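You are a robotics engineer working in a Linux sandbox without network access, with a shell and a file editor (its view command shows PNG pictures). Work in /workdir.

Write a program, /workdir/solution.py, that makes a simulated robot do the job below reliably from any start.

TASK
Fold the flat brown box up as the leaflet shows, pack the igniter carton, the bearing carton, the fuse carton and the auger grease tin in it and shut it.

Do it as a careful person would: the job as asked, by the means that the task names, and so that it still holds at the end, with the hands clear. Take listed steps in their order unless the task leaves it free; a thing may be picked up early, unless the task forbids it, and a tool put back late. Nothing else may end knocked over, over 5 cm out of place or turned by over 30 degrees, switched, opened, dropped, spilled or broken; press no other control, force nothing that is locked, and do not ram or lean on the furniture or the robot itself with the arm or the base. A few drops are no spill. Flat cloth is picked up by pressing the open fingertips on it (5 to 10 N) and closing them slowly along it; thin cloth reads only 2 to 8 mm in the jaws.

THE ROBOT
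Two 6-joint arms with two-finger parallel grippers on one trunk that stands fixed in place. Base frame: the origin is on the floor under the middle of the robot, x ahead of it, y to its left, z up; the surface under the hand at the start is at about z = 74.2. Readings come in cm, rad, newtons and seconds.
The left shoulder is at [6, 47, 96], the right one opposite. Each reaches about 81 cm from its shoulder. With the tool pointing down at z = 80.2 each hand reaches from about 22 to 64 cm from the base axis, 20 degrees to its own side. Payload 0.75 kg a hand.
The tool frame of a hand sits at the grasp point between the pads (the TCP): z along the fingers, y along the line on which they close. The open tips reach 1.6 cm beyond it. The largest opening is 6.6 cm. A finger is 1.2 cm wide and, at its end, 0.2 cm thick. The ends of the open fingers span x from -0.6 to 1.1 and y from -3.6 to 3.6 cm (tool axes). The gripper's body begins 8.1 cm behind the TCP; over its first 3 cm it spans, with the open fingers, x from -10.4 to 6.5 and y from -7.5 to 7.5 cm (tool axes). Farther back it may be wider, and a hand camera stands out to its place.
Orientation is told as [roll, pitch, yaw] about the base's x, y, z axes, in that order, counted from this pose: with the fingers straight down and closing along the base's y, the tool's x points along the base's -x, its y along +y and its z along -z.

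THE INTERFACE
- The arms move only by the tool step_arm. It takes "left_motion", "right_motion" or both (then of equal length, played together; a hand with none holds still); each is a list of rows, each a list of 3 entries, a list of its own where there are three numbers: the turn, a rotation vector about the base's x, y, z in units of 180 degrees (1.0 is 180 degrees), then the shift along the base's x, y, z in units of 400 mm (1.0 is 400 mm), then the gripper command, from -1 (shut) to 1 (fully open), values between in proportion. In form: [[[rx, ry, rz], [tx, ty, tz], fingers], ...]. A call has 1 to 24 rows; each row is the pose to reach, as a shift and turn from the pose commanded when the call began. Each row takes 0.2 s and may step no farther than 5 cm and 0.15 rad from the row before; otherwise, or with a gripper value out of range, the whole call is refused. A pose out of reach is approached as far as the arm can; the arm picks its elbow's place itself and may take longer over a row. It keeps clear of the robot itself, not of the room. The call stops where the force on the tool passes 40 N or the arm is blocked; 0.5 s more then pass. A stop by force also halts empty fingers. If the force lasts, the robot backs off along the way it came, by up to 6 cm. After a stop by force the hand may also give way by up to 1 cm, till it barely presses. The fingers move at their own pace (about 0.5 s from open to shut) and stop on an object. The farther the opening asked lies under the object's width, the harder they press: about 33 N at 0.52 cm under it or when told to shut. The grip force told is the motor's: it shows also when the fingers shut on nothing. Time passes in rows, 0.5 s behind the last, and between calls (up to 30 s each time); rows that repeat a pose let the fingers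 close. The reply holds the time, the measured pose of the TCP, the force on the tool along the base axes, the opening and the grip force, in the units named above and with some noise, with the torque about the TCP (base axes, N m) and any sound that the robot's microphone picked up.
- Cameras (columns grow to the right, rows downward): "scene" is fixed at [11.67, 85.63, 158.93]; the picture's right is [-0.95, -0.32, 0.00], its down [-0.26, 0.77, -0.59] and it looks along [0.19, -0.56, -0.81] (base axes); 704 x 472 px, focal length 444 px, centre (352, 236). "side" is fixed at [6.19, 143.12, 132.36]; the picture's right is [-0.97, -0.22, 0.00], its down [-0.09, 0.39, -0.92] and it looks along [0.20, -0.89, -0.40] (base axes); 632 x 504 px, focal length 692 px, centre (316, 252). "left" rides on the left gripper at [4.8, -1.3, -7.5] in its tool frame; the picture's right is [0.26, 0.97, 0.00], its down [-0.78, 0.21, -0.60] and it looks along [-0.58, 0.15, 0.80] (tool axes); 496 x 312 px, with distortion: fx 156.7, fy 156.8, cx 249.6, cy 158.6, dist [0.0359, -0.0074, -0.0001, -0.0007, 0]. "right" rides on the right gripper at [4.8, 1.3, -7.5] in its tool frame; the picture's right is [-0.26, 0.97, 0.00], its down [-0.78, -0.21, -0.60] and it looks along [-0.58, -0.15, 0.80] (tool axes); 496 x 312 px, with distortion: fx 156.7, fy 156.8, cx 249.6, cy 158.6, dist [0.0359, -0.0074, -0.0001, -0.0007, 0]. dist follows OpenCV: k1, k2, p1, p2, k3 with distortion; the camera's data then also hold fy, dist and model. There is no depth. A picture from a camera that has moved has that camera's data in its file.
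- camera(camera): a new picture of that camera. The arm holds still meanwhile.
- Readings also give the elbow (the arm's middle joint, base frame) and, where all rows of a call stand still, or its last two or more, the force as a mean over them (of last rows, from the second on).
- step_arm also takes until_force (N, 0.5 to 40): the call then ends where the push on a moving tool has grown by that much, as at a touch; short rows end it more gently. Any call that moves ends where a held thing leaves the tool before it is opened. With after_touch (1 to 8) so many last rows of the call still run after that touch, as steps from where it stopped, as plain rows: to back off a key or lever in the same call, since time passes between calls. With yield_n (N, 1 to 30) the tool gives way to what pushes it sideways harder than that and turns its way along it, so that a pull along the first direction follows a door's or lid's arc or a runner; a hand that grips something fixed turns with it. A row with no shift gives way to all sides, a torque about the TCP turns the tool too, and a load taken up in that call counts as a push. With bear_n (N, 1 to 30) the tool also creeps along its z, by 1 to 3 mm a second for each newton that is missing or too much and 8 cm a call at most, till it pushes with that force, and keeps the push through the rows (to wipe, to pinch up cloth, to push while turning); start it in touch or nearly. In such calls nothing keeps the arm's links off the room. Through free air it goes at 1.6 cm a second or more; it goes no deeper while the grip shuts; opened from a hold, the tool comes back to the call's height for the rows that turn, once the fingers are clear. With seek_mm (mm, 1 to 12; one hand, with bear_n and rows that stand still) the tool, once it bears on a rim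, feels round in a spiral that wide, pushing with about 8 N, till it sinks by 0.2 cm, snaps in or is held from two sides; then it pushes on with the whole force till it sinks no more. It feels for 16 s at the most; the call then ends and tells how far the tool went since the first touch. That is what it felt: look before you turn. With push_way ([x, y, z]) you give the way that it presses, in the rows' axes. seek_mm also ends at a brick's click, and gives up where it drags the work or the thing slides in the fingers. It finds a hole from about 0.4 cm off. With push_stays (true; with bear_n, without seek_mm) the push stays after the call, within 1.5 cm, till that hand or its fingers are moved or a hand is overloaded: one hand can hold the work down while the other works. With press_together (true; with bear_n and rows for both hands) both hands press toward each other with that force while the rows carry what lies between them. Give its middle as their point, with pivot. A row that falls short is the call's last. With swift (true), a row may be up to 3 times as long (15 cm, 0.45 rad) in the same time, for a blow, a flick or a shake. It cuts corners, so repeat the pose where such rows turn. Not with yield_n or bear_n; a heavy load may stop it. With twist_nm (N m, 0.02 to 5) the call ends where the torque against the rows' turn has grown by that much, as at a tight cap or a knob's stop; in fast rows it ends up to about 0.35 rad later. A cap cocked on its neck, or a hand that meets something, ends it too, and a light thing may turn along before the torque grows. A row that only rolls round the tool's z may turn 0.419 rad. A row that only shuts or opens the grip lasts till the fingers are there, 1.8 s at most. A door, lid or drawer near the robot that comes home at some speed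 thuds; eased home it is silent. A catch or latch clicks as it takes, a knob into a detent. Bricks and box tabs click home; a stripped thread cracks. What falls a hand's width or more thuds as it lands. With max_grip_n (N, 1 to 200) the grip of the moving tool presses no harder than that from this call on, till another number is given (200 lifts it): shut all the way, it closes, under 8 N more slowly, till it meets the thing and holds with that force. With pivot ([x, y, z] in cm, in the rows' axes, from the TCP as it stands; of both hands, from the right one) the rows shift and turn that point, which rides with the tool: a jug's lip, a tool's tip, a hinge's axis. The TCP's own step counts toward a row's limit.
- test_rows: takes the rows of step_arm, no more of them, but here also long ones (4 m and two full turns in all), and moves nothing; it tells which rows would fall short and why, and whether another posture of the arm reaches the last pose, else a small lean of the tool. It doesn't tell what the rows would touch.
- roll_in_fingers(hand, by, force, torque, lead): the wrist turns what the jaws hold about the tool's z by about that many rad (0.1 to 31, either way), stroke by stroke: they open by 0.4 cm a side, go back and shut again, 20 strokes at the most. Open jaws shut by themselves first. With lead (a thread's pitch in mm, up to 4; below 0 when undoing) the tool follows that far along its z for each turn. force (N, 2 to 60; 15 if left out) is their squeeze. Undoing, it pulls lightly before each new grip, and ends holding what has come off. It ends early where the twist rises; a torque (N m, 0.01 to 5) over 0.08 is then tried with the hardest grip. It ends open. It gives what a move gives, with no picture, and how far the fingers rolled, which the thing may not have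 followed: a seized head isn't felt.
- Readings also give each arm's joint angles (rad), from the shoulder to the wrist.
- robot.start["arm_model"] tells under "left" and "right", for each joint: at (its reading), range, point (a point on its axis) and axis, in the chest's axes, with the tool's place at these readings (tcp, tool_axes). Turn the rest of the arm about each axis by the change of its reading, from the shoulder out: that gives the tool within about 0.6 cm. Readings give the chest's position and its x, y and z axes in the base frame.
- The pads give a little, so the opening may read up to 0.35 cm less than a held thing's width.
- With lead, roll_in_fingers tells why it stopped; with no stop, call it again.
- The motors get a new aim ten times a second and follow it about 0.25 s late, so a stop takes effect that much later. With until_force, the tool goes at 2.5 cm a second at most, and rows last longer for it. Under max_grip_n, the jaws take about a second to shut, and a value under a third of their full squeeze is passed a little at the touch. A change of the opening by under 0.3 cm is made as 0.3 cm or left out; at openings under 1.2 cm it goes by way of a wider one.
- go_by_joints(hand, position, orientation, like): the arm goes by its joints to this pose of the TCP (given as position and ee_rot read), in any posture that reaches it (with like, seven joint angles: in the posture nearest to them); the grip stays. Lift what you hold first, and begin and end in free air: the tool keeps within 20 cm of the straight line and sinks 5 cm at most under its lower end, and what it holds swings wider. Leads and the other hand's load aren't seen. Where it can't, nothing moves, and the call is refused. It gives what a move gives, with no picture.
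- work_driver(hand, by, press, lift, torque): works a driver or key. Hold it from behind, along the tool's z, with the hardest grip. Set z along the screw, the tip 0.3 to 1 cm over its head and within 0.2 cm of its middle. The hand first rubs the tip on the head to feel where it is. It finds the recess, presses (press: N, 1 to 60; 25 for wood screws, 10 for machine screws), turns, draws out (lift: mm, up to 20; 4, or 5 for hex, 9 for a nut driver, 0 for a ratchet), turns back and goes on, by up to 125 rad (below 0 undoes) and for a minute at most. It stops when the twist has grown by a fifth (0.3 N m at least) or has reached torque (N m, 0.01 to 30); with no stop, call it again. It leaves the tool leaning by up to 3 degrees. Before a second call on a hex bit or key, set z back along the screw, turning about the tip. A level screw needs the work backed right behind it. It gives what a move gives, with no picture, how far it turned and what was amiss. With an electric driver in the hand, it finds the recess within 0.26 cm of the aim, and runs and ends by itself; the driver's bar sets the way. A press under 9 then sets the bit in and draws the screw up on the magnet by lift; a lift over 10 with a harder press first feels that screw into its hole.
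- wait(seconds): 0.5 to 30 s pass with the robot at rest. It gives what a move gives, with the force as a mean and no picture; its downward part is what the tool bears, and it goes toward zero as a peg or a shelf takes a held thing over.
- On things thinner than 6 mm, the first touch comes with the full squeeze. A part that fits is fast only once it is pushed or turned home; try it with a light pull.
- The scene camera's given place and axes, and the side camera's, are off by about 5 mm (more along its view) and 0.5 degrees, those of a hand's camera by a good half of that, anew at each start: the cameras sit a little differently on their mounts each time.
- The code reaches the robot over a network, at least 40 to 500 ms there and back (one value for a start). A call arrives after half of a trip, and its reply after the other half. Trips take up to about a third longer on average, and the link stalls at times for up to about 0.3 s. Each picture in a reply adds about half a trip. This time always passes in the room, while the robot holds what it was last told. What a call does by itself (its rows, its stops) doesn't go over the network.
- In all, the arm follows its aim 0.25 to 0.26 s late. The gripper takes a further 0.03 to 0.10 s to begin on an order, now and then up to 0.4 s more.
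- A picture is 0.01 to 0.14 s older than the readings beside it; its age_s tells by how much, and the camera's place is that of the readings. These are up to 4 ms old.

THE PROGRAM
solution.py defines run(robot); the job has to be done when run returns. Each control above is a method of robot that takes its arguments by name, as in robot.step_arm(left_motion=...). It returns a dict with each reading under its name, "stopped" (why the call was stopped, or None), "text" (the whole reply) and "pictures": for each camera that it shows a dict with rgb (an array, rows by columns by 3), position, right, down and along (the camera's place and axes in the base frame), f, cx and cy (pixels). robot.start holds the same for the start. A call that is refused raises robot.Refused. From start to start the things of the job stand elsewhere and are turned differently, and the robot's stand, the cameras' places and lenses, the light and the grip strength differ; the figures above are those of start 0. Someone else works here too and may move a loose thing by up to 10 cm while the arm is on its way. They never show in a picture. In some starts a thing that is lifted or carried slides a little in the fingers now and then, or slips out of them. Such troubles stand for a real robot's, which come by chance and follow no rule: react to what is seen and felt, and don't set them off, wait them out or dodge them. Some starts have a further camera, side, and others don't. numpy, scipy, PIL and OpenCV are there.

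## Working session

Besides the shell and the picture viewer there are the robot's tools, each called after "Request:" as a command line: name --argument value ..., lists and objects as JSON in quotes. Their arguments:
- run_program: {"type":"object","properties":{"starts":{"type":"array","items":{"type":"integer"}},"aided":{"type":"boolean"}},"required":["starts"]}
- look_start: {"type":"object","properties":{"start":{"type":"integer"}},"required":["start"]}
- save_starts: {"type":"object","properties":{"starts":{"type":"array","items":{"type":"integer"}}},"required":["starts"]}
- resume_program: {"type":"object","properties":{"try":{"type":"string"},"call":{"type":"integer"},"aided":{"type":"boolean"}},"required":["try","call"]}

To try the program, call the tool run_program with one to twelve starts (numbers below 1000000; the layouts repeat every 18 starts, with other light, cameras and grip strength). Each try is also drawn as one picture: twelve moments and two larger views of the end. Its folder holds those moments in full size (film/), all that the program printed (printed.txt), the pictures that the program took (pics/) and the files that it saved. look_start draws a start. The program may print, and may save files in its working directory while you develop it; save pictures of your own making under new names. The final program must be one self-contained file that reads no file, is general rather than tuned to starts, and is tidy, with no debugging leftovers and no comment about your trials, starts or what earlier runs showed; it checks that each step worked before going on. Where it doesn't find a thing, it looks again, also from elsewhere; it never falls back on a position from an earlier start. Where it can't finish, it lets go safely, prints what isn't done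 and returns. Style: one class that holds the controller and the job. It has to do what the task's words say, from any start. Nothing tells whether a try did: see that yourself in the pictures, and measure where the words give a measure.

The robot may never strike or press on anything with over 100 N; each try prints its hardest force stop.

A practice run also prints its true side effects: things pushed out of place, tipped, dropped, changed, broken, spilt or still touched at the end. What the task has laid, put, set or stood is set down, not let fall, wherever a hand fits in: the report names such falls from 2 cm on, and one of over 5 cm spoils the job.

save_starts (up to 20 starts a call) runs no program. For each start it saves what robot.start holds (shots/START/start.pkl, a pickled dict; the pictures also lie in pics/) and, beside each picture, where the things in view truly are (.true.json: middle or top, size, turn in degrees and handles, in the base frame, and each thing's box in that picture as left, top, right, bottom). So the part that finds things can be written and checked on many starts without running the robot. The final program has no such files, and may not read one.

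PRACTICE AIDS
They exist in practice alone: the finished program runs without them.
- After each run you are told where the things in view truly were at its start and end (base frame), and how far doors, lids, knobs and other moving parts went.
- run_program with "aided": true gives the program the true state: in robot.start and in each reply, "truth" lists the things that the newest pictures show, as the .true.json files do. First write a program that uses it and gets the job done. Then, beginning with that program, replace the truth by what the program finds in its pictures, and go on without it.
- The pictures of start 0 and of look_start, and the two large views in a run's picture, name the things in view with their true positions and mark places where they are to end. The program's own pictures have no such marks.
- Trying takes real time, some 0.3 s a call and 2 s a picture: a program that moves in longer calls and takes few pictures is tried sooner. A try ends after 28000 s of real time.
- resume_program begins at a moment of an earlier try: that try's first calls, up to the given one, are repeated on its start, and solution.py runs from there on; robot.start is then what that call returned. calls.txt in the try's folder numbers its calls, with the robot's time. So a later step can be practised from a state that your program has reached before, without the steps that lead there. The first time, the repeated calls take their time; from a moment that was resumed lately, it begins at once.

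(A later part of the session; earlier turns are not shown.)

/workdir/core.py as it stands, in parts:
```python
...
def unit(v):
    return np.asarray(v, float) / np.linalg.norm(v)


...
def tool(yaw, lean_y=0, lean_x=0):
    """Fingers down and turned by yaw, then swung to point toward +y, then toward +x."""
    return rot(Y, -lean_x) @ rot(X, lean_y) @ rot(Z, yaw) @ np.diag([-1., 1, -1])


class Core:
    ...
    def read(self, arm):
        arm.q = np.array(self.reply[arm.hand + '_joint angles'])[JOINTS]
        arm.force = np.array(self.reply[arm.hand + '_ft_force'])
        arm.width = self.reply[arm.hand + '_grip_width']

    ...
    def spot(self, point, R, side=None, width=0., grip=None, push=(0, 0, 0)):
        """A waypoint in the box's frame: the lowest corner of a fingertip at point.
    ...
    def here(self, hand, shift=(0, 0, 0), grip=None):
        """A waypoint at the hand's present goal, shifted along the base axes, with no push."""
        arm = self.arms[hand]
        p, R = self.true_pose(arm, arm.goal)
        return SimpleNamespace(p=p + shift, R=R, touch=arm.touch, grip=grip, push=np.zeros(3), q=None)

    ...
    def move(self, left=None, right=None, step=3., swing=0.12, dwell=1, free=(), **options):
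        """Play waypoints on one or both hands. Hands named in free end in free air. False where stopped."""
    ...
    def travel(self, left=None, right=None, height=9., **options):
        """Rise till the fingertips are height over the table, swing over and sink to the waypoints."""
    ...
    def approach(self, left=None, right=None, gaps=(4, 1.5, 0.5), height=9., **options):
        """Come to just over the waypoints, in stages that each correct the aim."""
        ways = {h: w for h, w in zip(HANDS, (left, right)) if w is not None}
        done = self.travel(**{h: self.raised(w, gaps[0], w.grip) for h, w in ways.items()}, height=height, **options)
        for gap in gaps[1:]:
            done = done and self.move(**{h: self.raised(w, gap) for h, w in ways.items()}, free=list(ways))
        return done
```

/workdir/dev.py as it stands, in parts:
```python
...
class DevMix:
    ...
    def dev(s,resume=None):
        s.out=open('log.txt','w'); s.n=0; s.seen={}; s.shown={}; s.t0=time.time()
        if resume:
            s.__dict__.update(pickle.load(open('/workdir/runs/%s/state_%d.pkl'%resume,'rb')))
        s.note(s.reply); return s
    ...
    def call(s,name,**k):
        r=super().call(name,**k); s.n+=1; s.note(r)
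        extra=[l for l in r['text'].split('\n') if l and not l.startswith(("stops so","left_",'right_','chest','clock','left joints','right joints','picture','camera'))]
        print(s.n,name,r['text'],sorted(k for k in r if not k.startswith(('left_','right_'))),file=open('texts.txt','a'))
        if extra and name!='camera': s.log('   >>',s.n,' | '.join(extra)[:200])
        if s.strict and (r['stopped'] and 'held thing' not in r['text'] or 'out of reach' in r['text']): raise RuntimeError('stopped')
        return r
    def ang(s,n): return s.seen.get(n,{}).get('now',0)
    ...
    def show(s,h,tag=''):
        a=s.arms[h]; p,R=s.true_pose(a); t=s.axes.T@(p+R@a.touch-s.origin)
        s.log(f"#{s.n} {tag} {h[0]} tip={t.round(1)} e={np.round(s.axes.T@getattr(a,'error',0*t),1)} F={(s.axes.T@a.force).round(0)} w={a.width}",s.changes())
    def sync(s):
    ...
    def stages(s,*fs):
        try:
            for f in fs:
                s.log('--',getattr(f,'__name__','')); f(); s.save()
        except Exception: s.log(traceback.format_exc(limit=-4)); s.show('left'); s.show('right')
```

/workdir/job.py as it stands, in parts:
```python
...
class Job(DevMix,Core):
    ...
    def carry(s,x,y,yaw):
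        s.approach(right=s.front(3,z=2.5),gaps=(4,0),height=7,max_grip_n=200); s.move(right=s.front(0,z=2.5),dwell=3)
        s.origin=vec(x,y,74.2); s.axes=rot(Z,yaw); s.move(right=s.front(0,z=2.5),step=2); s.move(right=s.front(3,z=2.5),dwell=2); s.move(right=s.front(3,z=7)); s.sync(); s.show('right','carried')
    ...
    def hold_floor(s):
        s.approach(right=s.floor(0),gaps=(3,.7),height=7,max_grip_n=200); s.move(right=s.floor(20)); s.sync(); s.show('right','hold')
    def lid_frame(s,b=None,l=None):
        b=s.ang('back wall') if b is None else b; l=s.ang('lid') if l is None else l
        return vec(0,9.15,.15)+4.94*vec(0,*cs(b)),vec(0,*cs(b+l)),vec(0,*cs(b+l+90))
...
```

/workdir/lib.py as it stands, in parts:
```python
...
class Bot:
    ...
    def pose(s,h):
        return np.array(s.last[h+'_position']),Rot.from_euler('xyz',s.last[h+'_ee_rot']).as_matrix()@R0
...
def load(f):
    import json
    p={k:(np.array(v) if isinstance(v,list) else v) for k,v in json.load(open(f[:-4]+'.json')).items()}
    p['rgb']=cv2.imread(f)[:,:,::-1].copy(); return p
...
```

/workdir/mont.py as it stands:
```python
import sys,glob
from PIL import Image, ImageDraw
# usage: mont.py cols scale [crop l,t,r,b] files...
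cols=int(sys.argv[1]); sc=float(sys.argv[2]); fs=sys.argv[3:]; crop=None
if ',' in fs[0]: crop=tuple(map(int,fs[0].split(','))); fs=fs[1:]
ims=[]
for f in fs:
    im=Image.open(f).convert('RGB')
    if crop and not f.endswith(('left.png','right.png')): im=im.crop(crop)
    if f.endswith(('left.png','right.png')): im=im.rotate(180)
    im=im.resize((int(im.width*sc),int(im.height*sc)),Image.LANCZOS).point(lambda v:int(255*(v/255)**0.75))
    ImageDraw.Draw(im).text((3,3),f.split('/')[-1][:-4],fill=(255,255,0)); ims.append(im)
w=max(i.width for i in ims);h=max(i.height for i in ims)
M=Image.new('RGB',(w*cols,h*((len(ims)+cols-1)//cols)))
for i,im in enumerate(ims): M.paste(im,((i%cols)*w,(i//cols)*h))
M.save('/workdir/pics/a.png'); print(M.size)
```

```bash
cd /workdir && R=$(ls -d runs/* | tail -1); cat $R/log.txt
```

```text
-- go
#155 carried r tip=[ 0.3 -8.7  6.9] e=[ 0.2  0.2 -0.1] F=[-0. -1. -3.] w=3.04 FW=90 IW=99 LBE=-20 LFE=90 LS=90 RBE=-6 RFE=90 RS=89 WT=80 box=39,1.2,74.4/-1/0
#158 hold r tip=[-0.3 -2.1 -0.1] e=[-0.3 -0.1 -0.4] F=[ 1.  1. 21.] w=0.0 
== saved 158  clock 346.5 real 13
-- <lambda>
#163 80 l tip=[ 5.8 10.2  0.9] e=[-0.3 -0.6  0.1] F=[-4.  3.  0.] w=5.54 RBE=87
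#164 125 l tip=[6.6 7.4 0.8] e=[0.3 0.  0. ] F=[-5.  5.  2.] w=4.47 RBE=127
#165 162 l tip=[8.5 5.6 0.6] e=[-0.   0.2 -0.2] F=[-7.  4.  1.] w=1.79 RBE=162 RS=90 box=38.9,1.2,74.3/0/0
#166 rel l tip=[ 6.5 11.9  7. ] e=[-0.   0.2 -0. ] F=[-1.  1. -3.] w=5.56 RBE=85
#170 80 l tip=[-5.9 10.6  0.5] e=[ 0.2 -0.1 -0.3] F=[ 3. -3. -3.] w=5.54 LBE=81
#171 125 l tip=[-6.7  7.3  0.5] e=[-0.4 -0.1 -0.3] F=[-2.  5.  2.] w=4.54 LBE=127
#172 162 l tip=[-8.4  5.4  0.6] e=[ 0.2  0.  -0.2] F=[-1.  3.  2.] w=1.79 LBE=162 LS=91
#173 rel l tip=[-6.6 12.   6.5] e=[-0.1  0.1 -0.5] F=[-0.  0. -3.] w=5.59 LBE=86
== saved 173  clock 386.3 real 59
-- raise_lid
#179 10 r tip=[ 0.  -9.1  1.1] e=[ 0.  -0.1 -0. ] F=[4. 5. 1.] w=0.83 IW=100 L=-2 WT=81 box=38.9,0.9,75.9/-1/10
['', '', 'inside', '', '', 'n', 'inner wall', 'front wall', 'wall top', 'lid flap', 'right side', 'left side', 'lid', 'right lid wing', 'left lid wing', 'right back ear']
#181 16 r tip=[-0.1 -9.3  1. ] e=[-0.1 -0.2 -0.1] F=[4. 2. 2.] w=0.83 L=-7 box=38.9,0.6,76.7/-1/15
['', '', 'inside', '', '', 'n', 'inner wall', 'front wall', 'wall top', 'lid flap', 'right side', 'left side', 'lid', 'right lid wing', 'left lid wing', 'right back ear']
#183 under l tip=[-0.2 33.6  1.3] e=[-0.2  0.  -0.2] F=[-1.  1. -0.] w=6.59 
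#185 down r tip=[-0.1 -8.8  0.9] e=[-0.1  0.  -0.1] F=[-4. -4.  0.] w=3.02 IW=99 L=4 WT=80 box=38.9,0.9,74.4/-1/0
#189 hold r tip=[-0.1 -2.2 -0.1] e=[-0.1 -0.2 -0.3] F=[ 1.  1. 23.] w=0.0 BW=4
#191 20 l tip=[-0.2 29.7 12.1] e=[-0.2 -0.  -0.2] F=[-1.  1. -4.] w=6.59 BW=22 L=14 LF=2
#193 35 l tip=[-0.3 21.9 19.5] e=[-0.3  0.1 -0.3] F=[-5.  3. -2.] w=6.59 BW=47 LBE=88 RBE=87
#195 50 l tip=[-0.2 11.7 22.9] e=[-0.2  0.3 -0.1] F=[-5.  5. -1.] w=6.59 BW=75 LBE=89 L=12 RBE=89
#197 65 l tip=[-0.1  0.8 20.9] e=[-0.   0.  -0.3] F=[-6. 10. -2.] w=6.59 BW=90 LBE=90 L=28 RBE=90
== saved 197  clock None real 99
```

```bash
cd /workdir && cat >> job.py <<'E'
    def lid_release(s):
        def at(b,l,gap=0,drop=2.5):
            o,d,n=s.lid_frame(b,l); e=o+21.3*d; L=np.interp(b+l,[10,60,120],[35,25,15])
            return s.spot(e+vec(0,gap-drop*cs(L+3)[1],-drop*cs(L+3)[0]),tool(0,-L),Y,OPEN,OPEN)
        s.move(left=[at(b,l) for b,l in((85,15),(70,12),(55,10),(42,8))]+[at(42,8,2),at(42,8,2,-4)],step=2); s.call('wait',seconds=3); s.call('camera',camera='scene'); s.show('left','rel')
    def grasp(s,point,z,y,grip=None):
        z=unit(z); y=unit(y-z*(y@z)); R=s.axes@np.column_stack([np.cross(y,z),y,z]); touch=vec(0,0,1.6)
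        return SimpleNamespace(p=s.origin+s.axes@point-R@touch,R=R,touch=touch,grip=grip,push=np.zeros(3),q=None)
    def wing(s,m,top=140,beta=24):
        o,d,n=s.lid_frame()
        def at(a,grip=None,back=0):
            c,si=cs(a); w=m*X*c+n*si; z=-cs(beta)[0]*d-cs(beta)[1]*w
            return s.grasp(o+m*9.67*X+13*d+1.9*w-back*z,z,-(n*c-m*X*si),grip)
        s.travel(left=at(0,OPEN,6),height=22); s.move(left=at(0,OPEN,0),free=['left']); s.move(left=at(0,0),dwell=3); s.show('left','pinch'); a=0
        for a1 in (45,90,115,130,top):
            s.move(left=[at(x) for x in np.linspace(a,a1,4)[1:]]); s.show('left',a1); a=a1
        s.move(left=[at(x) for x in np.linspace(a,75,6)[1:]]); s.move(left=at(75,3),dwell=2); s.move(left=at(75,3,7)); s.call('camera',camera='scene'); s.show('left','rel')
    def flap(s,top=120):
        b0,l0=s.ang('back wall'),s.ang('lid')
        def at(a,grip=None,back=0):
            f=np.interp(a,[50,top],[1,.6]); o,d,n=s.lid_frame(b0*f,l0*f)
            c,si=cs(a); w=d*c+n*si
            return s.grasp(o+17.31*d+(1.7+back)*w,-w,-(n*c-d*si),grip)
        s.travel(left=at(0,OPEN,6),height=24); s.move(left=at(0,OPEN,0),free=['left']); s.move(left=at(0,0),dwell=3); s.show('left','pinch'); a=0
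        for a1 in (45,90,top):
            s.move(left=[at(x) for x in np.linspace(a,a1,4)[1:]]); s.show('left',a1); a=a1
        s.move(left=[at(x) for x in np.linspace(a,65,6)[1:]]); s.move(left=at(65,3),dwell=2); s.move(left=at(65,3,6)); s.call('camera',camera='scene'); s.show('left','rel')
E
cat > solution.py <<'E'
import sys; sys.path.insert(0,'/workdir')
from job import *
def run(robot):
    s=Job(robot).dev(('044_start4',197))
    if hasattr(s,'dry'): s.seen['back wall']['now']=46; s.seen['lid']['now']=10
    s.stages(s.lid_release,lambda:s.wing(1),lambda:s.wing(-1),s.flap)
E
python3 dry.py | cut -c1-250; python3 -c "
import pickle,numpy as np
print(np.degrees(pickle.load(open('shots/4/start.pkl','rb'))['arm_model']['left']['range']).round())"
```

```text
-- lid_release
== ok, clock 8 {'left': 'j2<37 j3>48 j5>59 |j4|<28 |j6|<53'} 
-- <lambda>
Traceback (most recent call last):
  File "/workdir/dev.py", line 54, in stages
    s.log('--',getattr(f,'__name__','')); f(); s.save()
                                          ~^^
  File "/workdir/solution.py", line 6, in <lambda>
    s.stages(s.lid_release,lambda:s.wing(1),lambda:s.wing(-1),s.flap)
                                  ~~~~~~^^^
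  File "/workdir/job.py", line 138, in wing
    s.travel(left=at(0,OPEN,6),height=22); s.move(left=at(0,OPEN,0),free=['left']); s.move(left=at(0,0),dwell=3); s.show('left','pinch'); a=0
    ~~~~~~~~^^^^^^^^^^^^^^^^^^^^^^^^^^^^^
  File "/workdir/core.py", line 266, in travel
    raise RuntimeError(f'the {hand} hand cannot reach {over.p.round(1)} {np.degrees(self.last_q).round()}')
RuntimeError: the left hand cannot reach [54.  24.4 97.8] [ 14.  63.  11.  40. 121.  26.]

[[-175.  175.]
 [-104.   70.]
 [   0.    0.]
 [   2.  178.]
 [-175.  175.]
 [-105.  126.]
 [-175.  175.]]
```

```bash
cd /workdir && cat > solution.py <<'E'
import sys; sys.path.insert(0,'/workdir')
from job import *
def run(robot):
    s=Job(robot).dev(('044_start4',197))
    if hasattr(s,'dry'): s.seen['back wall']['now']=46; s.seen['lid']['now']=10
    def go(): s.lid_release(); s.carry(33,4,0); s.hold_floor(); s.call('camera',camera='scene'); s.show('left')
    s.stages(go,lambda:s.wing(1),lambda:s.wing(-1),s.flap)
E
python3 dry.py | cut -c1-250
```

```text
-- go
== ok, clock 20 {'left': 'j2<37 j3>48 j5>59 |j4|<28 |j6|<53', 'right': 'j2<44 j3>76 j5>37 |j4|<22 |j6|<53'} 
-- <lambda>
== ok, clock 39 {'left': 'j2<35 j3>64 j5>33 |j4|<34 |j6|<105'} 
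-- <lambda>
== ok, clock 61 {'left': 'j2<19 j3>79 j5>9 |j4|<38 |j6|<159'} 
-- flap
== ok, clock 79 {'left': 'j2<37 j3>87 j5>58 |j4|<37 |j6|<134'} 
```

Request:
resume_program --try "044_start4" --call 197 --aided true

```text
start 4: the program ran to its end; ended at 473 s after 25 calls; force stops 0; side effects: spares box is still touched; picture: runs/045_start4/film.png
truly, at the start (base frame, cm): flat brown box middle [36.3, 9.4, 74.3], turned 3.0 degrees; igniter carton middle [39.6, -16.9, 75.3], turned -72.0 degrees; flat brown box inside top [36.3, 9.5, 74.5], turned 3.0 degrees; bearing carton middle [51.0, -24.7, 75.2], turned 140.0 degrees; fuse carton middle [36.7, -28.7, 75.2], turned -78.0 degrees; auger grease tin middle [53.1, -12.3, 75.3], turned -42.0 degrees; flat brown box front wall middle [37.0, -2.2, 74.3], turned to -0.0 degrees (shut 90.0, open 0.0); flat brown box left side middle [23.7, 8.6, 74.3], turned to 0.0 degrees (shut 90.0, open 0.0); flat brown box wall top middle [37.2, -5.0, 74.3], turned to -0.0 degrees (shut 90.0, open 0.0); flat brown box left front ear middle [24.5, -3.1, 74.3], turned to -0.0 degrees (shut 90.0, open 0.0); flat brown box back wall middle [35.7, 21.0, 74.3], turned to -0.0 degrees (shut 90.0, open 0.0); flat brown box right side middle [48.9, 10.1, 74.3], turned to 0.0 degrees (shut 90.0, open 0.0); flat brown box inner wall middle [37.4, -7.8, 74.3], turned to 0.0 degrees (shut 90.0, open 0.0); flat brown box right front ear middle [49.6, -1.6, 74.3], turned to -0.0 degrees (shut 90.0, open 0.0); flat brown box left back ear middle [23.1, 20.2, 74.3], turned to 0.0 degrees (shut 90.0, open 0.0); flat brown box right back ear middle [48.2, 21.7, 74.3], turned to 0.0 degrees (shut 90.0, open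 0.0)
truly, at the end (base frame, cm): flat brown box middle [33.2, 3.9, 74.3], turned -1.0 degrees; igniter carton middle [39.8, -20.5, 75.3], turned -69.0 degrees; flat brown box inside top [33.2, 4.1, 74.5], turned -1.0 degrees; bearing carton middle [51.0, -24.7, 75.2], turned 140.0 degrees; fuse carton middle [36.7, -28.7, 75.2], turned -78.0 degrees; auger grease tin middle [54.7, -12.2, 75.3], turned -49.0 degrees; flat brown box inner wall middle [33.1, -4.5, 77.0], turned to 98.9 degrees (shut 90.0, open 0.0); flat brown box front wall middle [33.1, -5.3, 76.8], turned to 89.5 degrees (shut 90.0, open 0.0); flat brown box wall top middle [33.1, -4.9, 79.3], turned to 80.1 degrees (shut 90.0, open 0.0); flat brown box right side middle [43.4, 3.8, 76.8], turned to 89.9 degrees (shut 90.0, open 0.0); flat brown box left side middle [23.1, 4.1, 76.8], turned to 91.1 degrees (shut 90.0, open 0.0); flat brown box right lid wing middle [43.8, 22.9, 84.2], turned to 71.8 degrees (shut 90.0, open 0.0); flat brown box lid flap middle [33.6, 32.3, 89.1], turned to 0.8 degrees (shut 90.0, open 0.0); flat brown box right back ear middle [40.8, 12.9, 76.8], turned to 85.4 degrees (shut 90.0, open 0.0); flat brown box back wall middle [33.4, 15.1, 75.8], turned to 35.1 degrees (shut 90.0, open 0.0); flat brown box left back ear middle [26.0, 13.0, 76.7], turned to 87.2 degrees (shut 90.0, open 0.0)
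truly, parts that move: flat brown box front wall turns from 90 (shut) to 0 (open) degrees: -0 at the start, -0 to 89.7 on the way, 89.5 at the end; flat brown box left side turns from 90 (shut) to 0 (open) degrees: 0 at the start, 0 to 91.3 on the way, 91.1 at the end; flat brown box wall top turns from 90 (shut) to 0 (open) degrees: -0 at the start, -0 to 80.9 on the way, 80.1 at the end; flat brown box left front ear turns from 90 (shut) to 0 (open) degrees: -0 at the start, -0 to -0 on the way, -0 at the end; flat brown box back wall turns from 90 (shut) to 0 (open) degrees: -0 at the start, -0.5 to 90.5 on the way, 35.1 at the end; flat brown box right side turns from 90 (shut) to 0 (open) degrees: 0 at the start, 0 to 90 on the way, 89.9 at the end; flat brown box inner wall turns from 90 (shut) to 0 (open) degrees: 0 at the start, 0 to 100.1 on the way, 98.9 at the end; flat brown box right front ear turns from 90 (shut) to 0 (open) degrees: -0 at the start, -0 to -0 on the way, -0 at the end
```

```bash
cd /workdir && R=$(ls -d runs/* | tail -1); cat $R/log.txt
```

```text
-- go
#200 rel l tip=[-0.1 30.5 23.3] e=[-0.1 -0.  -0.1] F=[ 1. -0. -2.] w=6.59 BW=36 FW=90 IW=99 LBE=87 LFE=90 LS=91 L=9 LF=2 RBE=86 RFE=90 RS=90 WT=80 box=38.9,0.9,74.3/-1/0
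#206 carried r tip=[-0.3 -8.9  6.7] e=[-0.2 -0.  -0.3] F=[-1. -1. -2.] w=3.04 BW=34 L=8 LF=1 RBE=85 box=33.2,4,74.3/0/0
#209 hold r tip=[-0.  -2.2 -0. ] e=[-0.  -0.2 -0.3] F=[ 3.  2. 23.] w=0.0 
#210  l tip=[ 6.2 27.5 23.6] e=[-0.1 -0.  -0.1] F=[ 2. -2. -1.] w=6.59 
== saved 210  clock None real 25
-- <lambda>
#213 pinch l tip=[11.4 22.6 11.6] e=[-0.2 -0.3  0. ] F=[-5. -3. -6.] w=0.2 BW=38 L=5 RBE=86
#214 45 l tip=[11.  22.  12.3] e=[-0.1 -0.  -0.3] F=[ 6. -3. -4.] w=0.2 BW=36 RLW=43 box=33.2,4,74.3/-1/0
#215 90 l tip=[ 9.6 21.5 12.9] e=[-0.  -0.1 -0.2] F=[ 3. -1. -1.] w=0.2 RLW=88
#216 115 l tip=[ 8.8 21.6 12.7] e=[-0.1 -0.2 -0.2] F=[ 2.  1. -2.] w=0.2 BW=37 L=4 RLW=112
#217 130 l tip=[ 8.5 21.8 12.4] e=[ 0.  -0.2 -0.3] F=[ 3.  0. -1.] w=0.2 BW=36 L=5 LF=-10 RLW=127
#218 140 l tip=[ 8.3 22.1 12.1] e=[ 0.1  0.1 -0.4] F=[ 6. -0. -2.] w=0.22 BW=37 L=2 LF=-14 RLW=134
#222 rel l tip=[10.8 24.4 19.3] e=[-0.1 -0.2  0. ] F=[-1. -1. -4.] w=2.98 BW=35 L=3 LF=1 RBE=85 RLW=72
== saved 222  clock None real 63
-- <lambda>
Traceback (most recent call last):
  File "/workdir/job.py", line 138, in wing
    s.travel(left=at(0,OPEN,6),height=22); s.move(left=at(0,OPEN,0),free=['left']); s.move(left=at(0,0),dwell=3); s.show('left','pinch'); a=0
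    ~~~~~~~~^^^^^^^^^^^^^^^^^^^^^^^^^^^^^
  File "/workdir/core.py", line 268, in travel
    return self.move(**ways, step=4, free=list(ways), **options)
           ~~~~~~~~~^^^^^^^^^^^^^^^^^^^^^^^^^^^^^^^^^^^^^^^^^^^^
  File "/workdir/core.py", line 198, in move
    plan = self.plan(ways, step, swing)
  File "/workdir/core.py", line 183, in plan
    raise RuntimeError(f'the {h} hand cannot reach {end.p.round(1)} {np.degrees(self.last_q).round()}')
RuntimeError: the left hand cannot reach [18.7 32.9 89.5] [ -4. -43. 177.  76.  51. -45.]

#222  l tip=[10.8 24.4 19.3] e=[-0.1 -0.2  0. ] F=[-1. -1. -4.] w=2.98 
#222  r tip=[-0.1 -2.2  0. ] e=[-0.  -0.2 -0.3] F=[ 3.  2. 20.] w=0.0 
```

```bash
cd /workdir && cat > solution.py <<'E'
import sys; sys.path.insert(0,'/workdir')
from job import *
def run(robot):
    s=Job(robot).dev(('045_start4',222))
    def go(): s.carry(37,-2,0); s.hold_floor(); s.call('camera',camera='scene'); s.show('left')
    s.stages(go,lambda:s.wing(-1),s.flap)
E
python3 dry.py | cut -c1-250
```

```text
-- go
== ok, clock 12 {'right': 'j2<41 j3>79 j5>36 |j4|<27 |j6|<54'} 
-- <lambda>
== ok, clock 34 {'left': 'j2<27 j3>89 j5>30 |j4|<146 |j6|<107'} 
-- flap
== ok, clock 53 {'left': 'j2<40 j3>88 j5>47 |j4|<73 |j6|<80'} 
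```

Request:
resume_program --try "045_start4" --call 222 --aided true

```text
start 4: the program ran to its end; ended at 541 s after 33 calls; force stops 0; side effects: spares box is still touched; picture: runs/046_start4/film.png
truly, at the start (base frame, cm): flat brown box middle [36.3, 9.4, 74.3], turned 3.0 degrees; igniter carton middle [39.6, -16.9, 75.3], turned -72.0 degrees; flat brown box inside top [36.3, 9.5, 74.5], turned 3.0 degrees; bearing carton middle [51.0, -24.7, 75.2], turned 140.0 degrees; fuse carton middle [36.7, -28.7, 75.2], turned -78.0 degrees; auger grease tin middle [53.1, -12.3, 75.3], turned -42.0 degrees; flat brown box front wall middle [37.0, -2.2, 74.3], turned to -0.0 degrees (shut 90.0, open 0.0); flat brown box left side middle [23.7, 8.6, 74.3], turned to 0.0 degrees (shut 90.0, open 0.0); flat brown box wall top middle [37.2, -5.0, 74.3], turned to -0.0 degrees (shut 90.0, open 0.0); flat brown box left front ear middle [24.5, -3.1, 74.3], turned to -0.0 degrees (shut 90.0, open 0.0); flat brown box back wall middle [35.7, 21.0, 74.3], turned to -0.0 degrees (shut 90.0, open 0.0); flat brown box right side middle [48.9, 10.1, 74.3], turned to 0.0 degrees (shut 90.0, open 0.0); flat brown box inner wall middle [37.4, -7.8, 74.3], turned to 0.0 degrees (shut 90.0, open 0.0); flat brown box right front ear middle [49.6, -1.6, 74.3], turned to -0.0 degrees (shut 90.0, open 0.0); flat brown box left back ear middle [23.1, 20.2, 74.3], turned to 0.0 degrees (shut 90.0, open 0.0); flat brown box right back ear middle [48.2, 21.7, 74.3], turned to 0.0 degrees (shut 90.0, open 0.0)
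truly, at the end (base frame, cm): flat brown box middle [36.7, -2.0, 74.3], turned -1.0 degrees; igniter carton middle [39.8, -20.5, 75.3], turned -69.0 degrees; flat brown box inside top [36.7, -1.8, 74.5], turned -1.0 degrees; bearing carton middle [51.0, -24.7, 75.2], turned 140.0 degrees; fuse carton middle [36.7, -28.7, 75.2], turned -78.0 degrees; auger grease tin middle [54.7, -12.2, 75.3], turned -49.0 degrees; flat brown box inner wall middle [36.5, -10.5, 77.0], turned to 99.2 degrees (shut 90.0, open 0.0); flat brown box front wall middle [36.5, -11.2, 76.8], turned to 89.5 degrees (shut 90.0, open 0.0); flat brown box wall top middle [36.5, -10.8, 79.3], turned to 79.8 degrees (shut 90.0, open 0.0); flat brown box lid flap middle [37.3, 28.2, 84.3], turned to 61.1 degrees (shut 90.0, open 0.0); flat brown box right side middle [46.8, -2.2, 76.8], turned to 89.9 degrees (shut 90.0, open 0.0); flat brown box left side middle [26.6, -1.8, 76.8], turned to 91.1 degrees (shut 90.0, open 0.0); flat brown box left back ear middle [29.5, 7.2, 76.7], turned to 86.5 degrees (shut 90.0, open 0.0); flat brown box right back ear middle [44.3, 6.9, 76.8], turned to 85.0 degrees (shut 90.0, open 0.0); flat brown box back wall middle [36.9, 9.4, 75.5], turned to 27.5 degrees (shut 90.0, open 0.0); flat brown box lid middle [37.1, 19.7, 79.4], turned to -8.4 degrees (shut 90.0, open 0.0)
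truly, parts that move: flat brown box front wall turns from 90 (shut) to 0 (open) degrees: -0 at the start, -0 to 89.6 on the way, 89.5 at the end; flat brown box left side turns from 90 (shut) to 0 (open) degrees: 0 at the start, 0 to 91.1 on the way, 91.1 at the end; flat brown box wall top turns from 90 (shut) to 0 (open) degrees: -0 at the start, -0 to 80.5 on the way, 79.8 at the end; flat brown box left front ear turns from 90 (shut) to 0 (open) degrees: -0 at the start, -0 to -0 on the way, -0 at the end; flat brown box back wall turns from 90 (shut) to 0 (open) degrees: -0 at the start, -0 to 90.5 on the way, 27.5 at the end; flat brown box right side turns from 90 (shut) to 0 (open) degrees: 0 at the start, 0 to 89.9 on the way, 89.9 at the end; flat brown box inner wall turns from 90 (shut) to 0 (open) degrees: 0 at the start, 0 to 100.2 on the way, 99.2 at the end; flat brown box right front ear turns from 90 (shut) to 0 (open) degrees: -0 at the start, -0 to -0 on the way, -0 at the end
```

```bash
cd /workdir && R=$(ls -d runs/* | tail -1); cat $R/log.txt; ls $R/film | tail -3
```

```text
-- go
#228 carried r tip=[ 0.6 -8.8  6.8] e=[-0.1  0.1 -0.2] F=[ 1.  0. -3.] w=3.04 BW=34 FW=90 IW=99 LBE=87 LFE=90 LS=91 L=4 LF=1 RBE=85 RFE=90 RLW=72 RS=90 WT=80 box=36.5,-1.9,74.3/-1/0
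#231 hold r tip=[-0.1 -2.2 -0. ] e=[-0.1 -0.2 -0.3] F=[-1. -2. 24.] w=0.0 BW=33
#232  l tip=[ 7.3 30.4 19.9] e=[-0.1 -0.2  0. ] F=[ 2.  0. -1.] w=2.98 
== saved 232  clock None real 16
-- <lambda>
#235 pinch l tip=[-11.3  23.7  10.8] e=[0.2 0.1 0. ] F=[-7. 13.  8.] w=0.18 L=5
#236 45 l tip=[-10.9  23.2  11.5] e=[ 0.1  0.4 -0.3] F=[-6. 10.  5.] w=0.2 LLW=44 L=7
#237 90 l tip=[-10.   22.6  12.2] e=[-0.4  0.1 -0.1] F=[-11.  10.   6.] w=0.2 LLW=89 L=8
#238 115 l tip=[-9.1 22.9 11.9] e=[-0.2  0.3 -0.2] F=[-11.  12.   5.] w=0.2 LLW=112 L=4 LF=-9 box=36.7,-2.1,74.3/-2/0
#239 130 l tip=[-8.9 23.1 11.5] e=[-0.4  0.4 -0.4] F=[-12.  11.   6.] w=0.22 BW=51 LLW=125 L=-18 LF=-7 RBE=87
#240 140 l tip=[-8.8 23.3 11. ] e=[-0.6  0.4 -0.7] F=[-10.   5.  -4.] w=0.34 BW=54 LLW=130 L=-26 LF=-6
#244 rel l tip=[-11.2  25.8  17.7] e=[-0.2 -0.2 -0.5] F=[ 0. -0. -3.] w=2.98 BW=32 LLW=72 L=-10 LF=-1 RBE=85
== saved 244  clock None real 64
-- flap
#248 pinch l tip=[ 0.1 30.9  9.6] e=[ 0.1 -0.1 -0.2] F=[ 5. -0.  0.] w=0.18 
#249 45 l tip=[ 0.3 30.2 10.6] e=[ 0.3  0.1 -0.1] F=[ 3.  4. -0.] w=0.2 BW=30 L=-7 LF=42
#250 90 l tip=[ 0.2 29.7  9. ] e=[0.2 0.  0.2] F=[-0.  4.  1.] w=0.2 LBE=86 LF=88
#251 120 l tip=[ 0.2 29.4  7.1] e=[ 0.2 -0.1  0.2] F=[-1.  5.  2.] w=0.2 L=-8 LF=119 box=36.7,-2,74.3/-1/0
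#255 rel l tip=[-0.2 30.5 15.7] e=[-0.2  0.  -0.4] F=[-0.  1. -3.] w=2.98 BW=28 LF=61
== saved 255  clock None real 105
09_541s.png
10_541s.png
11_541s.png
```

```bash
cd /workdir && cat >> job.py <<'E'
    def rim(s,P,dv=0,z=5.25,u=0,L=32): return s.spot((u,-8.55+dv,z),tool(0,L),grip=0,push=(0,0,-P))
    def pusher(s,b,l,gap=0,rise=0,P=0):
        o,d,n=s.lid_frame(b,l); L=np.interp(b+l,[10,60,120],[35,25,20])
        p=o+17.31*d+vec(0,gap-2.5*cs(L+3)[1],rise-2.5*cs(L+3)[0]) if b+l<105 else o+14.8*d-.15*n+rise*Z
        return s.spot(p,tool(0,-L),Y,5,5,P*n)
    def close1(s):
        b,l=s.ang('back wall'),s.ang('lid')
        s.move(right=s.here('right',(0,0,7))); s.approach(right=s.rim(0),left=s.pusher(b,l,4),gaps=(2,.5),height=16); s.move(right=s.rim(15)); s.sync()
        s.move(left=[s.pusher(*x) for x in ((b,l),(35,10),(50,12),(70,12),(88,14),(90,25),(90,35))],step=2); s.show('left',35)
    def close2(s):
        for l in (42,48,54,60,66,72,78,84,90):
            s.move(left=s.pusher(90,l,P=3),step=1); s.call('camera',camera='scene'); s.show('left',l)
E
cat > solution.py <<'E'
import sys; sys.path.insert(0,'/workdir')
from job import *
def run(robot):
    s=Job(robot).dev(('046_start4',255))
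    def go(): s.call('wait',seconds=1); s.sync()
    s.stages(go,s.close1,s.close2)
E
python3 dry.py | cut -c1-250
```

```text
-- go
== ok, clock 1 {} 
-- close1
== ok, clock 13 {'right': 'j2<37 j3>83 j5>31 |j4|<56 |j6|<41', 'left': 'j2<38 j3>57 j5>41 |j4|<54 |j6|<54'} 
-- close2
== ok, clock 23 {'left': 'j2<59 j3>40 j5>63 |j4|<10 |j6|<57'} 
```

Request:
resume_program --try "046_start4" --call 255 --aided true

```text
start 4: the program ran to its end; ended at 565 s after 14 calls; force stops 1, the hardest at 40 N; side effects: spares box roll is still touched; spares box lid is still touched; spares box flap is still touched; picture: runs/047_start4/film.png
truly, at the start (base frame, cm): flat brown box middle [36.3, 9.4, 74.3], turned 3.0 degrees; igniter carton middle [39.6, -16.9, 75.3], turned -72.0 degrees; flat brown box inside top [36.3, 9.5, 74.5], turned 3.0 degrees; bearing carton middle [51.0, -24.7, 75.2], turned 140.0 degrees; fuse carton middle [36.7, -28.7, 75.2], turned -78.0 degrees; auger grease tin middle [53.1, -12.3, 75.3], turned -42.0 degrees; flat brown box front wall middle [37.0, -2.2, 74.3], turned to -0.0 degrees (shut 90.0, open 0.0); flat brown box left side middle [23.7, 8.6, 74.3], turned to 0.0 degrees (shut 90.0, open 0.0); flat brown box wall top middle [37.2, -5.0, 74.3], turned to -0.0 degrees (shut 90.0, open 0.0); flat brown box left front ear middle [24.5, -3.1, 74.3], turned to -0.0 degrees (shut 90.0, open 0.0); flat brown box back wall middle [35.7, 21.0, 74.3], turned to -0.0 degrees (shut 90.0, open 0.0); flat brown box right side middle [48.9, 10.1, 74.3], turned to 0.0 degrees (shut 90.0, open 0.0); flat brown box inner wall middle [37.4, -7.8, 74.3], turned to 0.0 degrees (shut 90.0, open 0.0); flat brown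 box right front ear middle [49.6, -1.6, 74.3], turned to -0.0 degrees (shut 90.0, open 0.0); flat brown box left back ear middle [23.1, 20.2, 74.3], turned to 0.0 degrees (shut 90.0, open 0.0); flat brown box right back ear middle [48.2, 21.7, 74.3], turned to 0.0 degrees (shut 90.0, open 0.0)
truly, at the end (base frame, cm): flat brown box middle [37.3, -2.9, 74.3], turned -2.0 degrees; igniter carton middle [39.8, -20.5, 75.3], turned -69.0 degrees; flat brown box inside top [37.3, -2.8, 74.5], turned -2.0 degrees; bearing carton middle [51.0, -24.7, 75.2], turned 140.0 degrees; fuse carton middle [36.7, -28.7, 75.2], turned -78.0 degrees; auger grease tin middle [54.7, -12.2, 75.3], turned -49.0 degrees; flat brown box lid flap middle [37.1, -7.8, 92.3], turned to -15.3 degrees (shut 90.0, open 0.0); flat brown box wall top middle [36.9, -11.8, 79.3], turned to 89.7 degrees (shut 90.0, open 0.0); flat brown box front wall middle [36.9, -12.1, 76.8], turned to 89.4 degrees (shut 90.0, open 0.0); flat brown box inner wall middle [36.9, -11.4, 76.8], turned to 89.5 degrees (shut 90.0, open 0.0); flat brown box lid middle [37.4, -0.2, 85.0], turned to 50.2 degrees (shut 90.0, open 0.0); flat brown box right side middle [47.4, -3.3, 76.8], turned to 89.2 degrees (shut 90.0, open 0.0); flat brown box left lid wing middle [26.4, -0.9, 84.1], turned to 47.9 degrees (shut 90.0, open 0.0); flat brown box right lid wing middle [48.3, -1.8, 84.1], turned to 47.9 degrees (shut 90.0, open 0.0); flat brown box left side middle [27.1, -2.5, 76.8], turned to 89.2 degrees (shut 90.0, open 0.0); flat brown box back wall middle [37.6, 6.3, 76.8], turned to 88.5 degrees (shut 90.0, open 0.0)
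truly, parts that move: flat brown box front wall turns from 90 (shut) to 0 (open) degrees: -0 at the start, -0 to 90.6 on the way, 89.4 at the end; flat brown box left side turns from 90 (shut) to 0 (open) degrees: 0 at the start, 0 to 91.1 on the way, 89.2 at the end; flat brown box wall top turns from 90 (shut) to 0 (open) degrees: -0 at the start, -0 to 89.7 on the way, 89.7 at the end; flat brown box left front ear turns from 90 (shut) to 0 (open) degrees: -0 at the start, -0 to -0 on the way, -0 at the end; flat brown box back wall turns from 90 (shut) to 0 (open) degrees: -0 at the start, -0 to 88.5 on the way, 88.5 at the end; flat brown box right side turns from 90 (shut) to 0 (open) degrees: 0 at the start, 0 to 89.9 on the way, 89.2 at the end; flat brown box inner wall turns from 90 (shut) to 0 (open) degrees: 0 at the start, 0 to 100.2 on the way, 89.5 at the end; flat brown box right front ear turns from 90 (shut) to 0 (open) degrees: -0 at the start, -0 to -0 on the way, -0 at the end
```

```bash
cd /workdir && R=$(ls -d runs/* | tail -1); cat $R/log.txt; ls $R/pics | grep png | tr '\n' ' '
```

```text
-- go
== saved 256  clock 542.7 real 3
-- close1
#262 35 l tip=[-0.   1.  17.6] e=[-0.   0.2  0.3] F=[-2.  4.  3.] w=5.0 BW=84 FW=90 IW=96 LBE=87 LFE=90 LLW=72 LS=91 L=42 LF=3 RBE=85 RFE=90 RLW=72 RS=90 WT=83 box=36.4,-2.3,74.3/-1/0
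== saved 262  clock 557.8 real 19
-- close2
#264 42 l tip=[-0.  -0.2 16.6] e=[-0.   0.4  0.4] F=[-6. 12.  6.] w=5.01 LLW=66 LS=89 L=48 LF=-4 RLW=68 RS=89
#266 48 l tip=[ 0.1 -1.4 16.9] e=[0.1 0.3 1.8] F=[-9. 19. 16.] w=5.07 BW=85 FW=91 IW=94 LLW=61 LF=-9 RLW=62 WT=85 box=36.5,-2.3,74.7/-2/2
#268 54 l tip=[ 0.4 -2.2 15.4] e=[0.4 0.5 1.5] F=[-11.  24.  14.] w=4.82 BW=88 FW=89 IW=92 LLW=48 L=50 LF=-16 RLW=48 WT=87 box=36.7,-2.4,74.4/-2/0
   >> 269 stopped in row 3 (left hand): the force on the tool passed its limit at 40 N (the readings are from after the stop) (hand on the other arm); the commanded pose is now the measured one
Traceback (most recent call last):
  File "/workdir/job.py", line 163, in close2
    s.move(left=s.pusher(90,l,P=3),step=1); s.call('camera',camera='scene'); s.show('left',l)
    ~~~~~~^^^^^^^^^^^^^^^^^^^^^^^^^^^^^^^^
  File "/workdir/core.py", line 202, in move
    if not self.play([dict(zip(ways, row)) for row in zip(*aims)], options):
           ~~~~~~~~~^^^^^^^^^^^^^^^^^^^^^^^^^^^^^^^^^^^^^^^^^^^^^^^^^^^^^^^
  File "/workdir/core.py", line 231, in play
    self.call('step_arm', **motions, **options)
    ~~~~~~~~~^^^^^^^^^^^^^^^^^^^^^^^^^^^^^^^^^^
  File "/workdir/dev.py", line 22, in call
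    if s.strict and (r['stopped'] and 'held thing' not in r['text'] or 'out of reach' in r['text']): raise RuntimeError('stopped')
                                                                                                     ^^^^^^^^^^^^^^^^^^^^^^^^^^^^^
RuntimeError: stopped

#269  l tip=[ 1.  -2.7 15.4] e=[0.4 0.5 1.5] F=[0. 2. 7.] w=4.94 IW=90 WT=90 box=37.3,-2.9,74.3/-2/0
#269  r tip=[ 0.8 -9.2  4.7] e=[-0.2 -0.2 -0.4] F=[-3. -6.  5.] w=0.0 
316_scene.png 325_scene.png 327_scene.png 329_scene.png 
```

```bash
cd /workdir && R=$(ls -d runs/* | tail -1); ls $R/film; python3 mont.py 2 2.2 200,100,480,330 $R/pics/316_scene.png $R/pics/325_scene.png $R/pics/327_scene.png $R/pics/329_scene.png
```

```text
00_472s.png
01_500s.png
02_500s.png
03_526s.png
04_541s.png
05_541s.png
06_560s.png
07_560s.png
08_562s.png
09_564s.png
10_564s.png
11_565s.png
(1232, 1012)
```

View /workdir/pics/a.png

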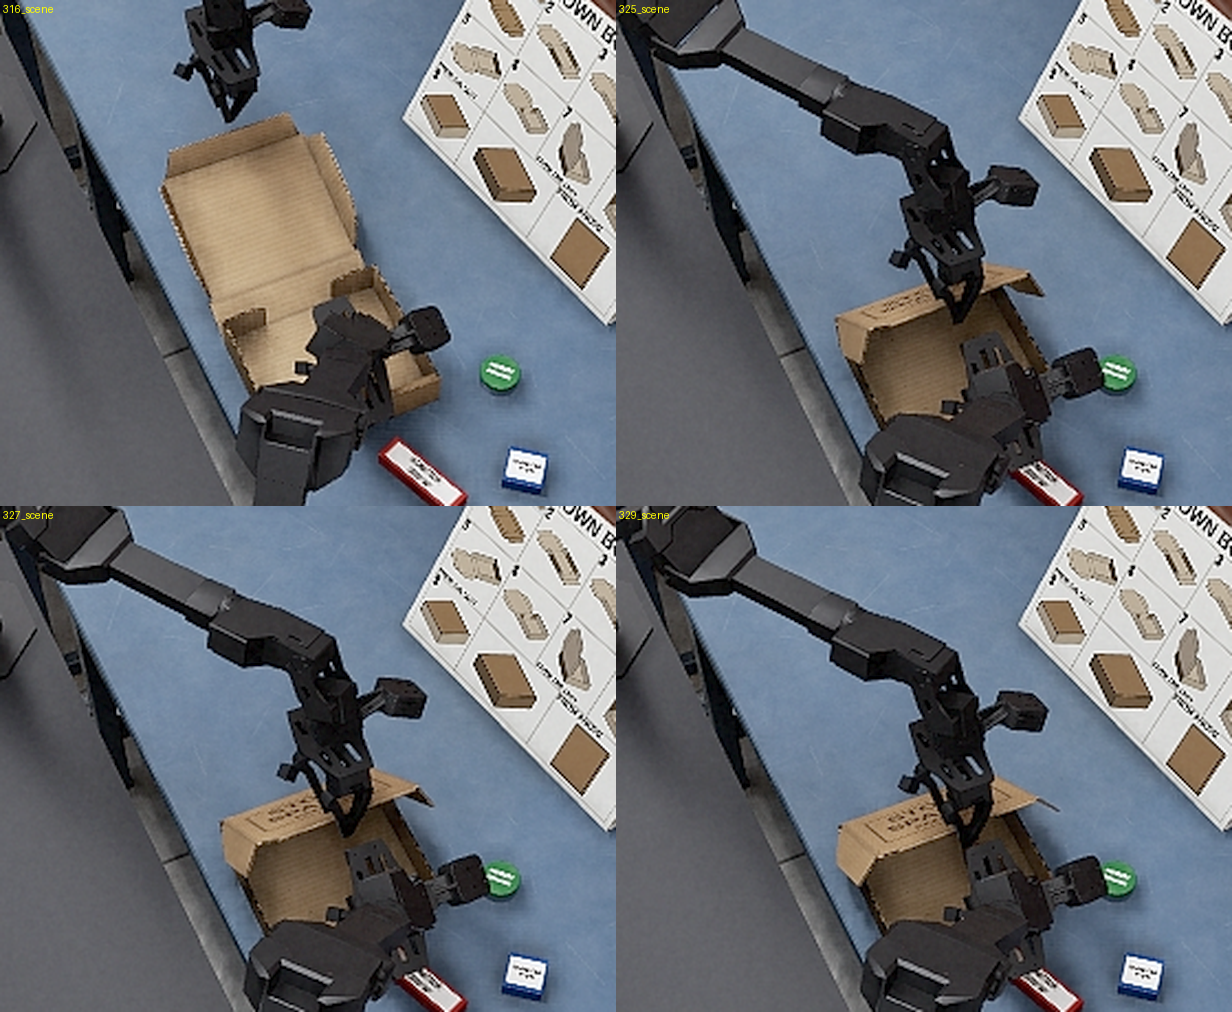

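```bash
cd /workdir && python3 - <<'E'
s=open('job.py').read()
s=s[:s.index("    def pusher(s,b,l")]
s+='''    def pose(s,point,R,y=0,grip=None,push=(0,0,0)):
        R=s.axes@R; touch=vec(0,y,1.6)
        return SimpleNamespace(p=s.origin+s.axes@vec(*point)-R@touch,R=R,touch=touch,grip=grip,push=s.axes@vec(*push),q=None)
    def corner(s,b,l,gap=0,back=0,P=0):
        o,d,n=s.lid_frame(b,l); R=rot(X,-np.interp(b+l,[45,120,150],[55,50,30]))@tool(-90,0,-25)
        return s.pose(o+13.5*d-(.4+back)*n+(9.8+gap-6.6*cs(25)[0])*X,R,-3.3,OPEN,P*n)
    def guide(s,b,l,gap=0):
        o,d,n=s.lid_frame(b,l)
        return s.pose(o+12*d+2.8*n-(9.95+gap)*X,rot(X,28)@tool(90,0,25),0,0)
    def close1(s):
        b,l=s.ang('back wall'),s.ang('lid')
        s.move(right=s.here('right',(0,0,7))); first=s.corner(b,l,2.5); first.p=first.p+8*s.axes@Y
        s.approach(right=s.rim(0),left=first,gaps=(2,.5),height=16); s.move(right=s.rim(15)); s.show('right','rim')
        s.move(left=[s.corner(*x,2.5) for x in ((b,l),(35,10),(50,12),(70,12),(88,14),(90,25),(90,32))],step=2); s.call('camera',camera='scene'); s.show('left',32)
        s.move(right=[s.here('right',(0,-1,2)),s.guide(90,32,4)],free=['right']); s.sync(); s.show('right','side')
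    def close2(s):
        s.move(left=s.corner(90,32),right=s.guide(90,32),step=.7); s.call('camera',camera='scene'); s.show('left','in'); s.show('right')
        for l in (40,48,56,64):
            s.move(left=s.corner(90,l,P=2),right=s.guide(90,l),step=1); s.show('left',l); s.show('right')
        s.move(left=s.corner(90,64,1.5),right=s.guide(90,64,2)); s.show('left','out')
        s.move(left=s.corner(90,64,1.5,6)); s.call('camera',camera='scene'); s.show('left','off'); s.call('wait',seconds=5); s.show('left','5s')
'''
open('job.py','w').write(s)
E
cat > solution.py <<'E'
import sys; sys.path.insert(0,'/workdir')
from job import *
def run(robot):
    s=Job(robot).dev(('046_start4',255))
    def go(): s.call('wait',seconds=1); s.sync(); s.move(left=s.here('left',(0,8,6))); s.carry(34,3,0)
    s.stages(go,s.close1,s.close2)
E
python3 dry.py | cut -c1-250
```

```text
-- go
== ok, clock 10 {'left': 'j2<3 j3>109 j5>64 |j4|<3 |j6|<25', 'right': 'j2<40 j3>80 j5>39 |j4|<24 |j6|<52'} 
-- close1
== ok, clock 30 {'right': 'j2<33 j3>73 j5>26 |j4|<53 |j6|<52', 'left': 'j2<48 j3>59 j5>73 |j4|<54 |j6|<124'} 
-- close2
== ok, clock 43 {'left': 'j2<63 j3>31 j5>77 |j4|<53 |j6|<82', 'right': 'j2<23 j3>100 j5>21 |j4|<54 |j6|<44'} 
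```

Request:
resume_program --try "046_start4" --call 255 --aided true

```text
start 4: the program ran to its end; ended at 576 s after 16 calls; force stops 0; side effects: spares box lid is still touched; picture: runs/048_start4/film.png
truly, at the start (base frame, cm): flat brown box middle [36.3, 9.4, 74.3], turned 3.0 degrees; igniter carton middle [39.6, -16.9, 75.3], turned -72.0 degrees; flat brown box inside top [36.3, 9.5, 74.5], turned 3.0 degrees; bearing carton middle [51.0, -24.7, 75.2], turned 140.0 degrees; fuse carton middle [36.7, -28.7, 75.2], turned -78.0 degrees; auger grease tin middle [53.1, -12.3, 75.3], turned -42.0 degrees; flat brown box front wall middle [37.0, -2.2, 74.3], turned to -0.0 degrees (shut 90.0, open 0.0); flat brown box left side middle [23.7, 8.6, 74.3], turned to 0.0 degrees (shut 90.0, open 0.0); flat brown box wall top middle [37.2, -5.0, 74.3], turned to -0.0 degrees (shut 90.0, open 0.0); flat brown box left front ear middle [24.5, -3.1, 74.3], turned to -0.0 degrees (shut 90.0, open 0.0); flat brown box back wall middle [35.7, 21.0, 74.3], turned to -0.0 degrees (shut 90.0, open 0.0); flat brown box right side middle [48.9, 10.1, 74.3], turned to 0.0 degrees (shut 90.0, open 0.0); flat brown box inner wall middle [37.4, -7.8, 74.3], turned to 0.0 degrees (shut 90.0, open 0.0); flat brown box right front ear middle [49.6, -1.6, 74.3], turned to -0.0 degrees (shut 90.0, open 0.0); flat brown box left back ear middle [23.1, 20.2, 74.3], turned to 0.0 degrees (shut 90.0, open 0.0); flat brown box right back ear middle [48.2, 21.7, 74.3], turned to 0.0 degrees (shut 90.0, open 0.0)
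truly, at the end (base frame, cm): flat brown box middle [31.7, -5.6, 74.4], turned -19.0 degrees; igniter carton middle [39.3, -23.2, 75.3], turned -60.0 degrees; flat brown box inside top [31.8, -5.4, 74.5], turned -19.0 degrees; bearing carton middle [51.0, -24.7, 75.2], turned 140.0 degrees; fuse carton middle [36.7, -28.7, 75.2], turned -78.0 degrees; auger grease tin middle [54.7, -12.2, 75.3], turned -49.0 degrees; flat brown box right lid wing middle [44.9, 0.8, 88.0], turned to 71.7 degrees (shut 90.0, open 0.0); flat brown box left lid wing middle [25.4, 7.6, 88.0], turned to 71.6 degrees (shut 90.0, open 0.0); flat brown box lid middle [35.7, 5.9, 87.5], turned to 16.3 degrees (shut 90.0, open 0.0); flat brown box lid flap middle [35.5, 5.3, 97.2], turned to 60.9 degrees (shut 90.0, open 0.0); flat brown box left side middle [22.2, -2.3, 76.8], turned to 91.0 degrees (shut 90.0, open 0.0); flat brown box right back ear middle [41.7, 0.4, 76.8], turned to 88.1 degrees (shut 90.0, open 0.0); flat brown box left back ear middle [27.7, 5.2, 76.7], turned to 88.6 degrees (shut 90.0, open 0.0); flat brown box back wall middle [35.1, 4.0, 76.6], turned to 66.7 degrees (shut 90.0, open 0.0); flat brown box right side middle [41.3, -8.9, 76.8], turned to 89.8 degrees (shut 90.0, open 0.0); flat brown box wall top middle [28.8, -14.0, 79.3], turned to 79.6 degrees (shut 90.0, open 0.0)
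truly, parts that move: flat brown box front wall turns from 90 (shut) to 0 (open) degrees: -0 at the start, -0 to 89.7 on the way, 89.5 at the end; flat brown box left side turns from 90 (shut) to 0 (open) degrees: 0 at the start, 0 to 91.1 on the way, 91 at the end; flat brown box wall top turns from 90 (shut) to 0 (open) degrees: -0 at the start, -0 to 79.9 on the way, 79.6 at the end; flat brown box left front ear turns from 90 (shut) to 0 (open) degrees: -0 at the start, -0 to -0 on the way, -0 at the end; flat brown box back wall turns from 90 (shut) to 0 (open) degrees: -0 at the start, -0 to 66.7 on the way, 66.7 at the end; flat brown box right side turns from 90 (shut) to 0 (open) degrees: 0 at the start, 0 to 89.9 on the way, 89.8 at the end; flat brown box inner wall turns from 90 (shut) to 0 (open) degrees: 0 at the start, 0 to 100.5 on the way, 99.5 at the end; flat brown box right front ear turns from 90 (shut) to 0 (open) degrees: -0 at the start, -0 to 89.6 on the way, 89.6 at the end
```

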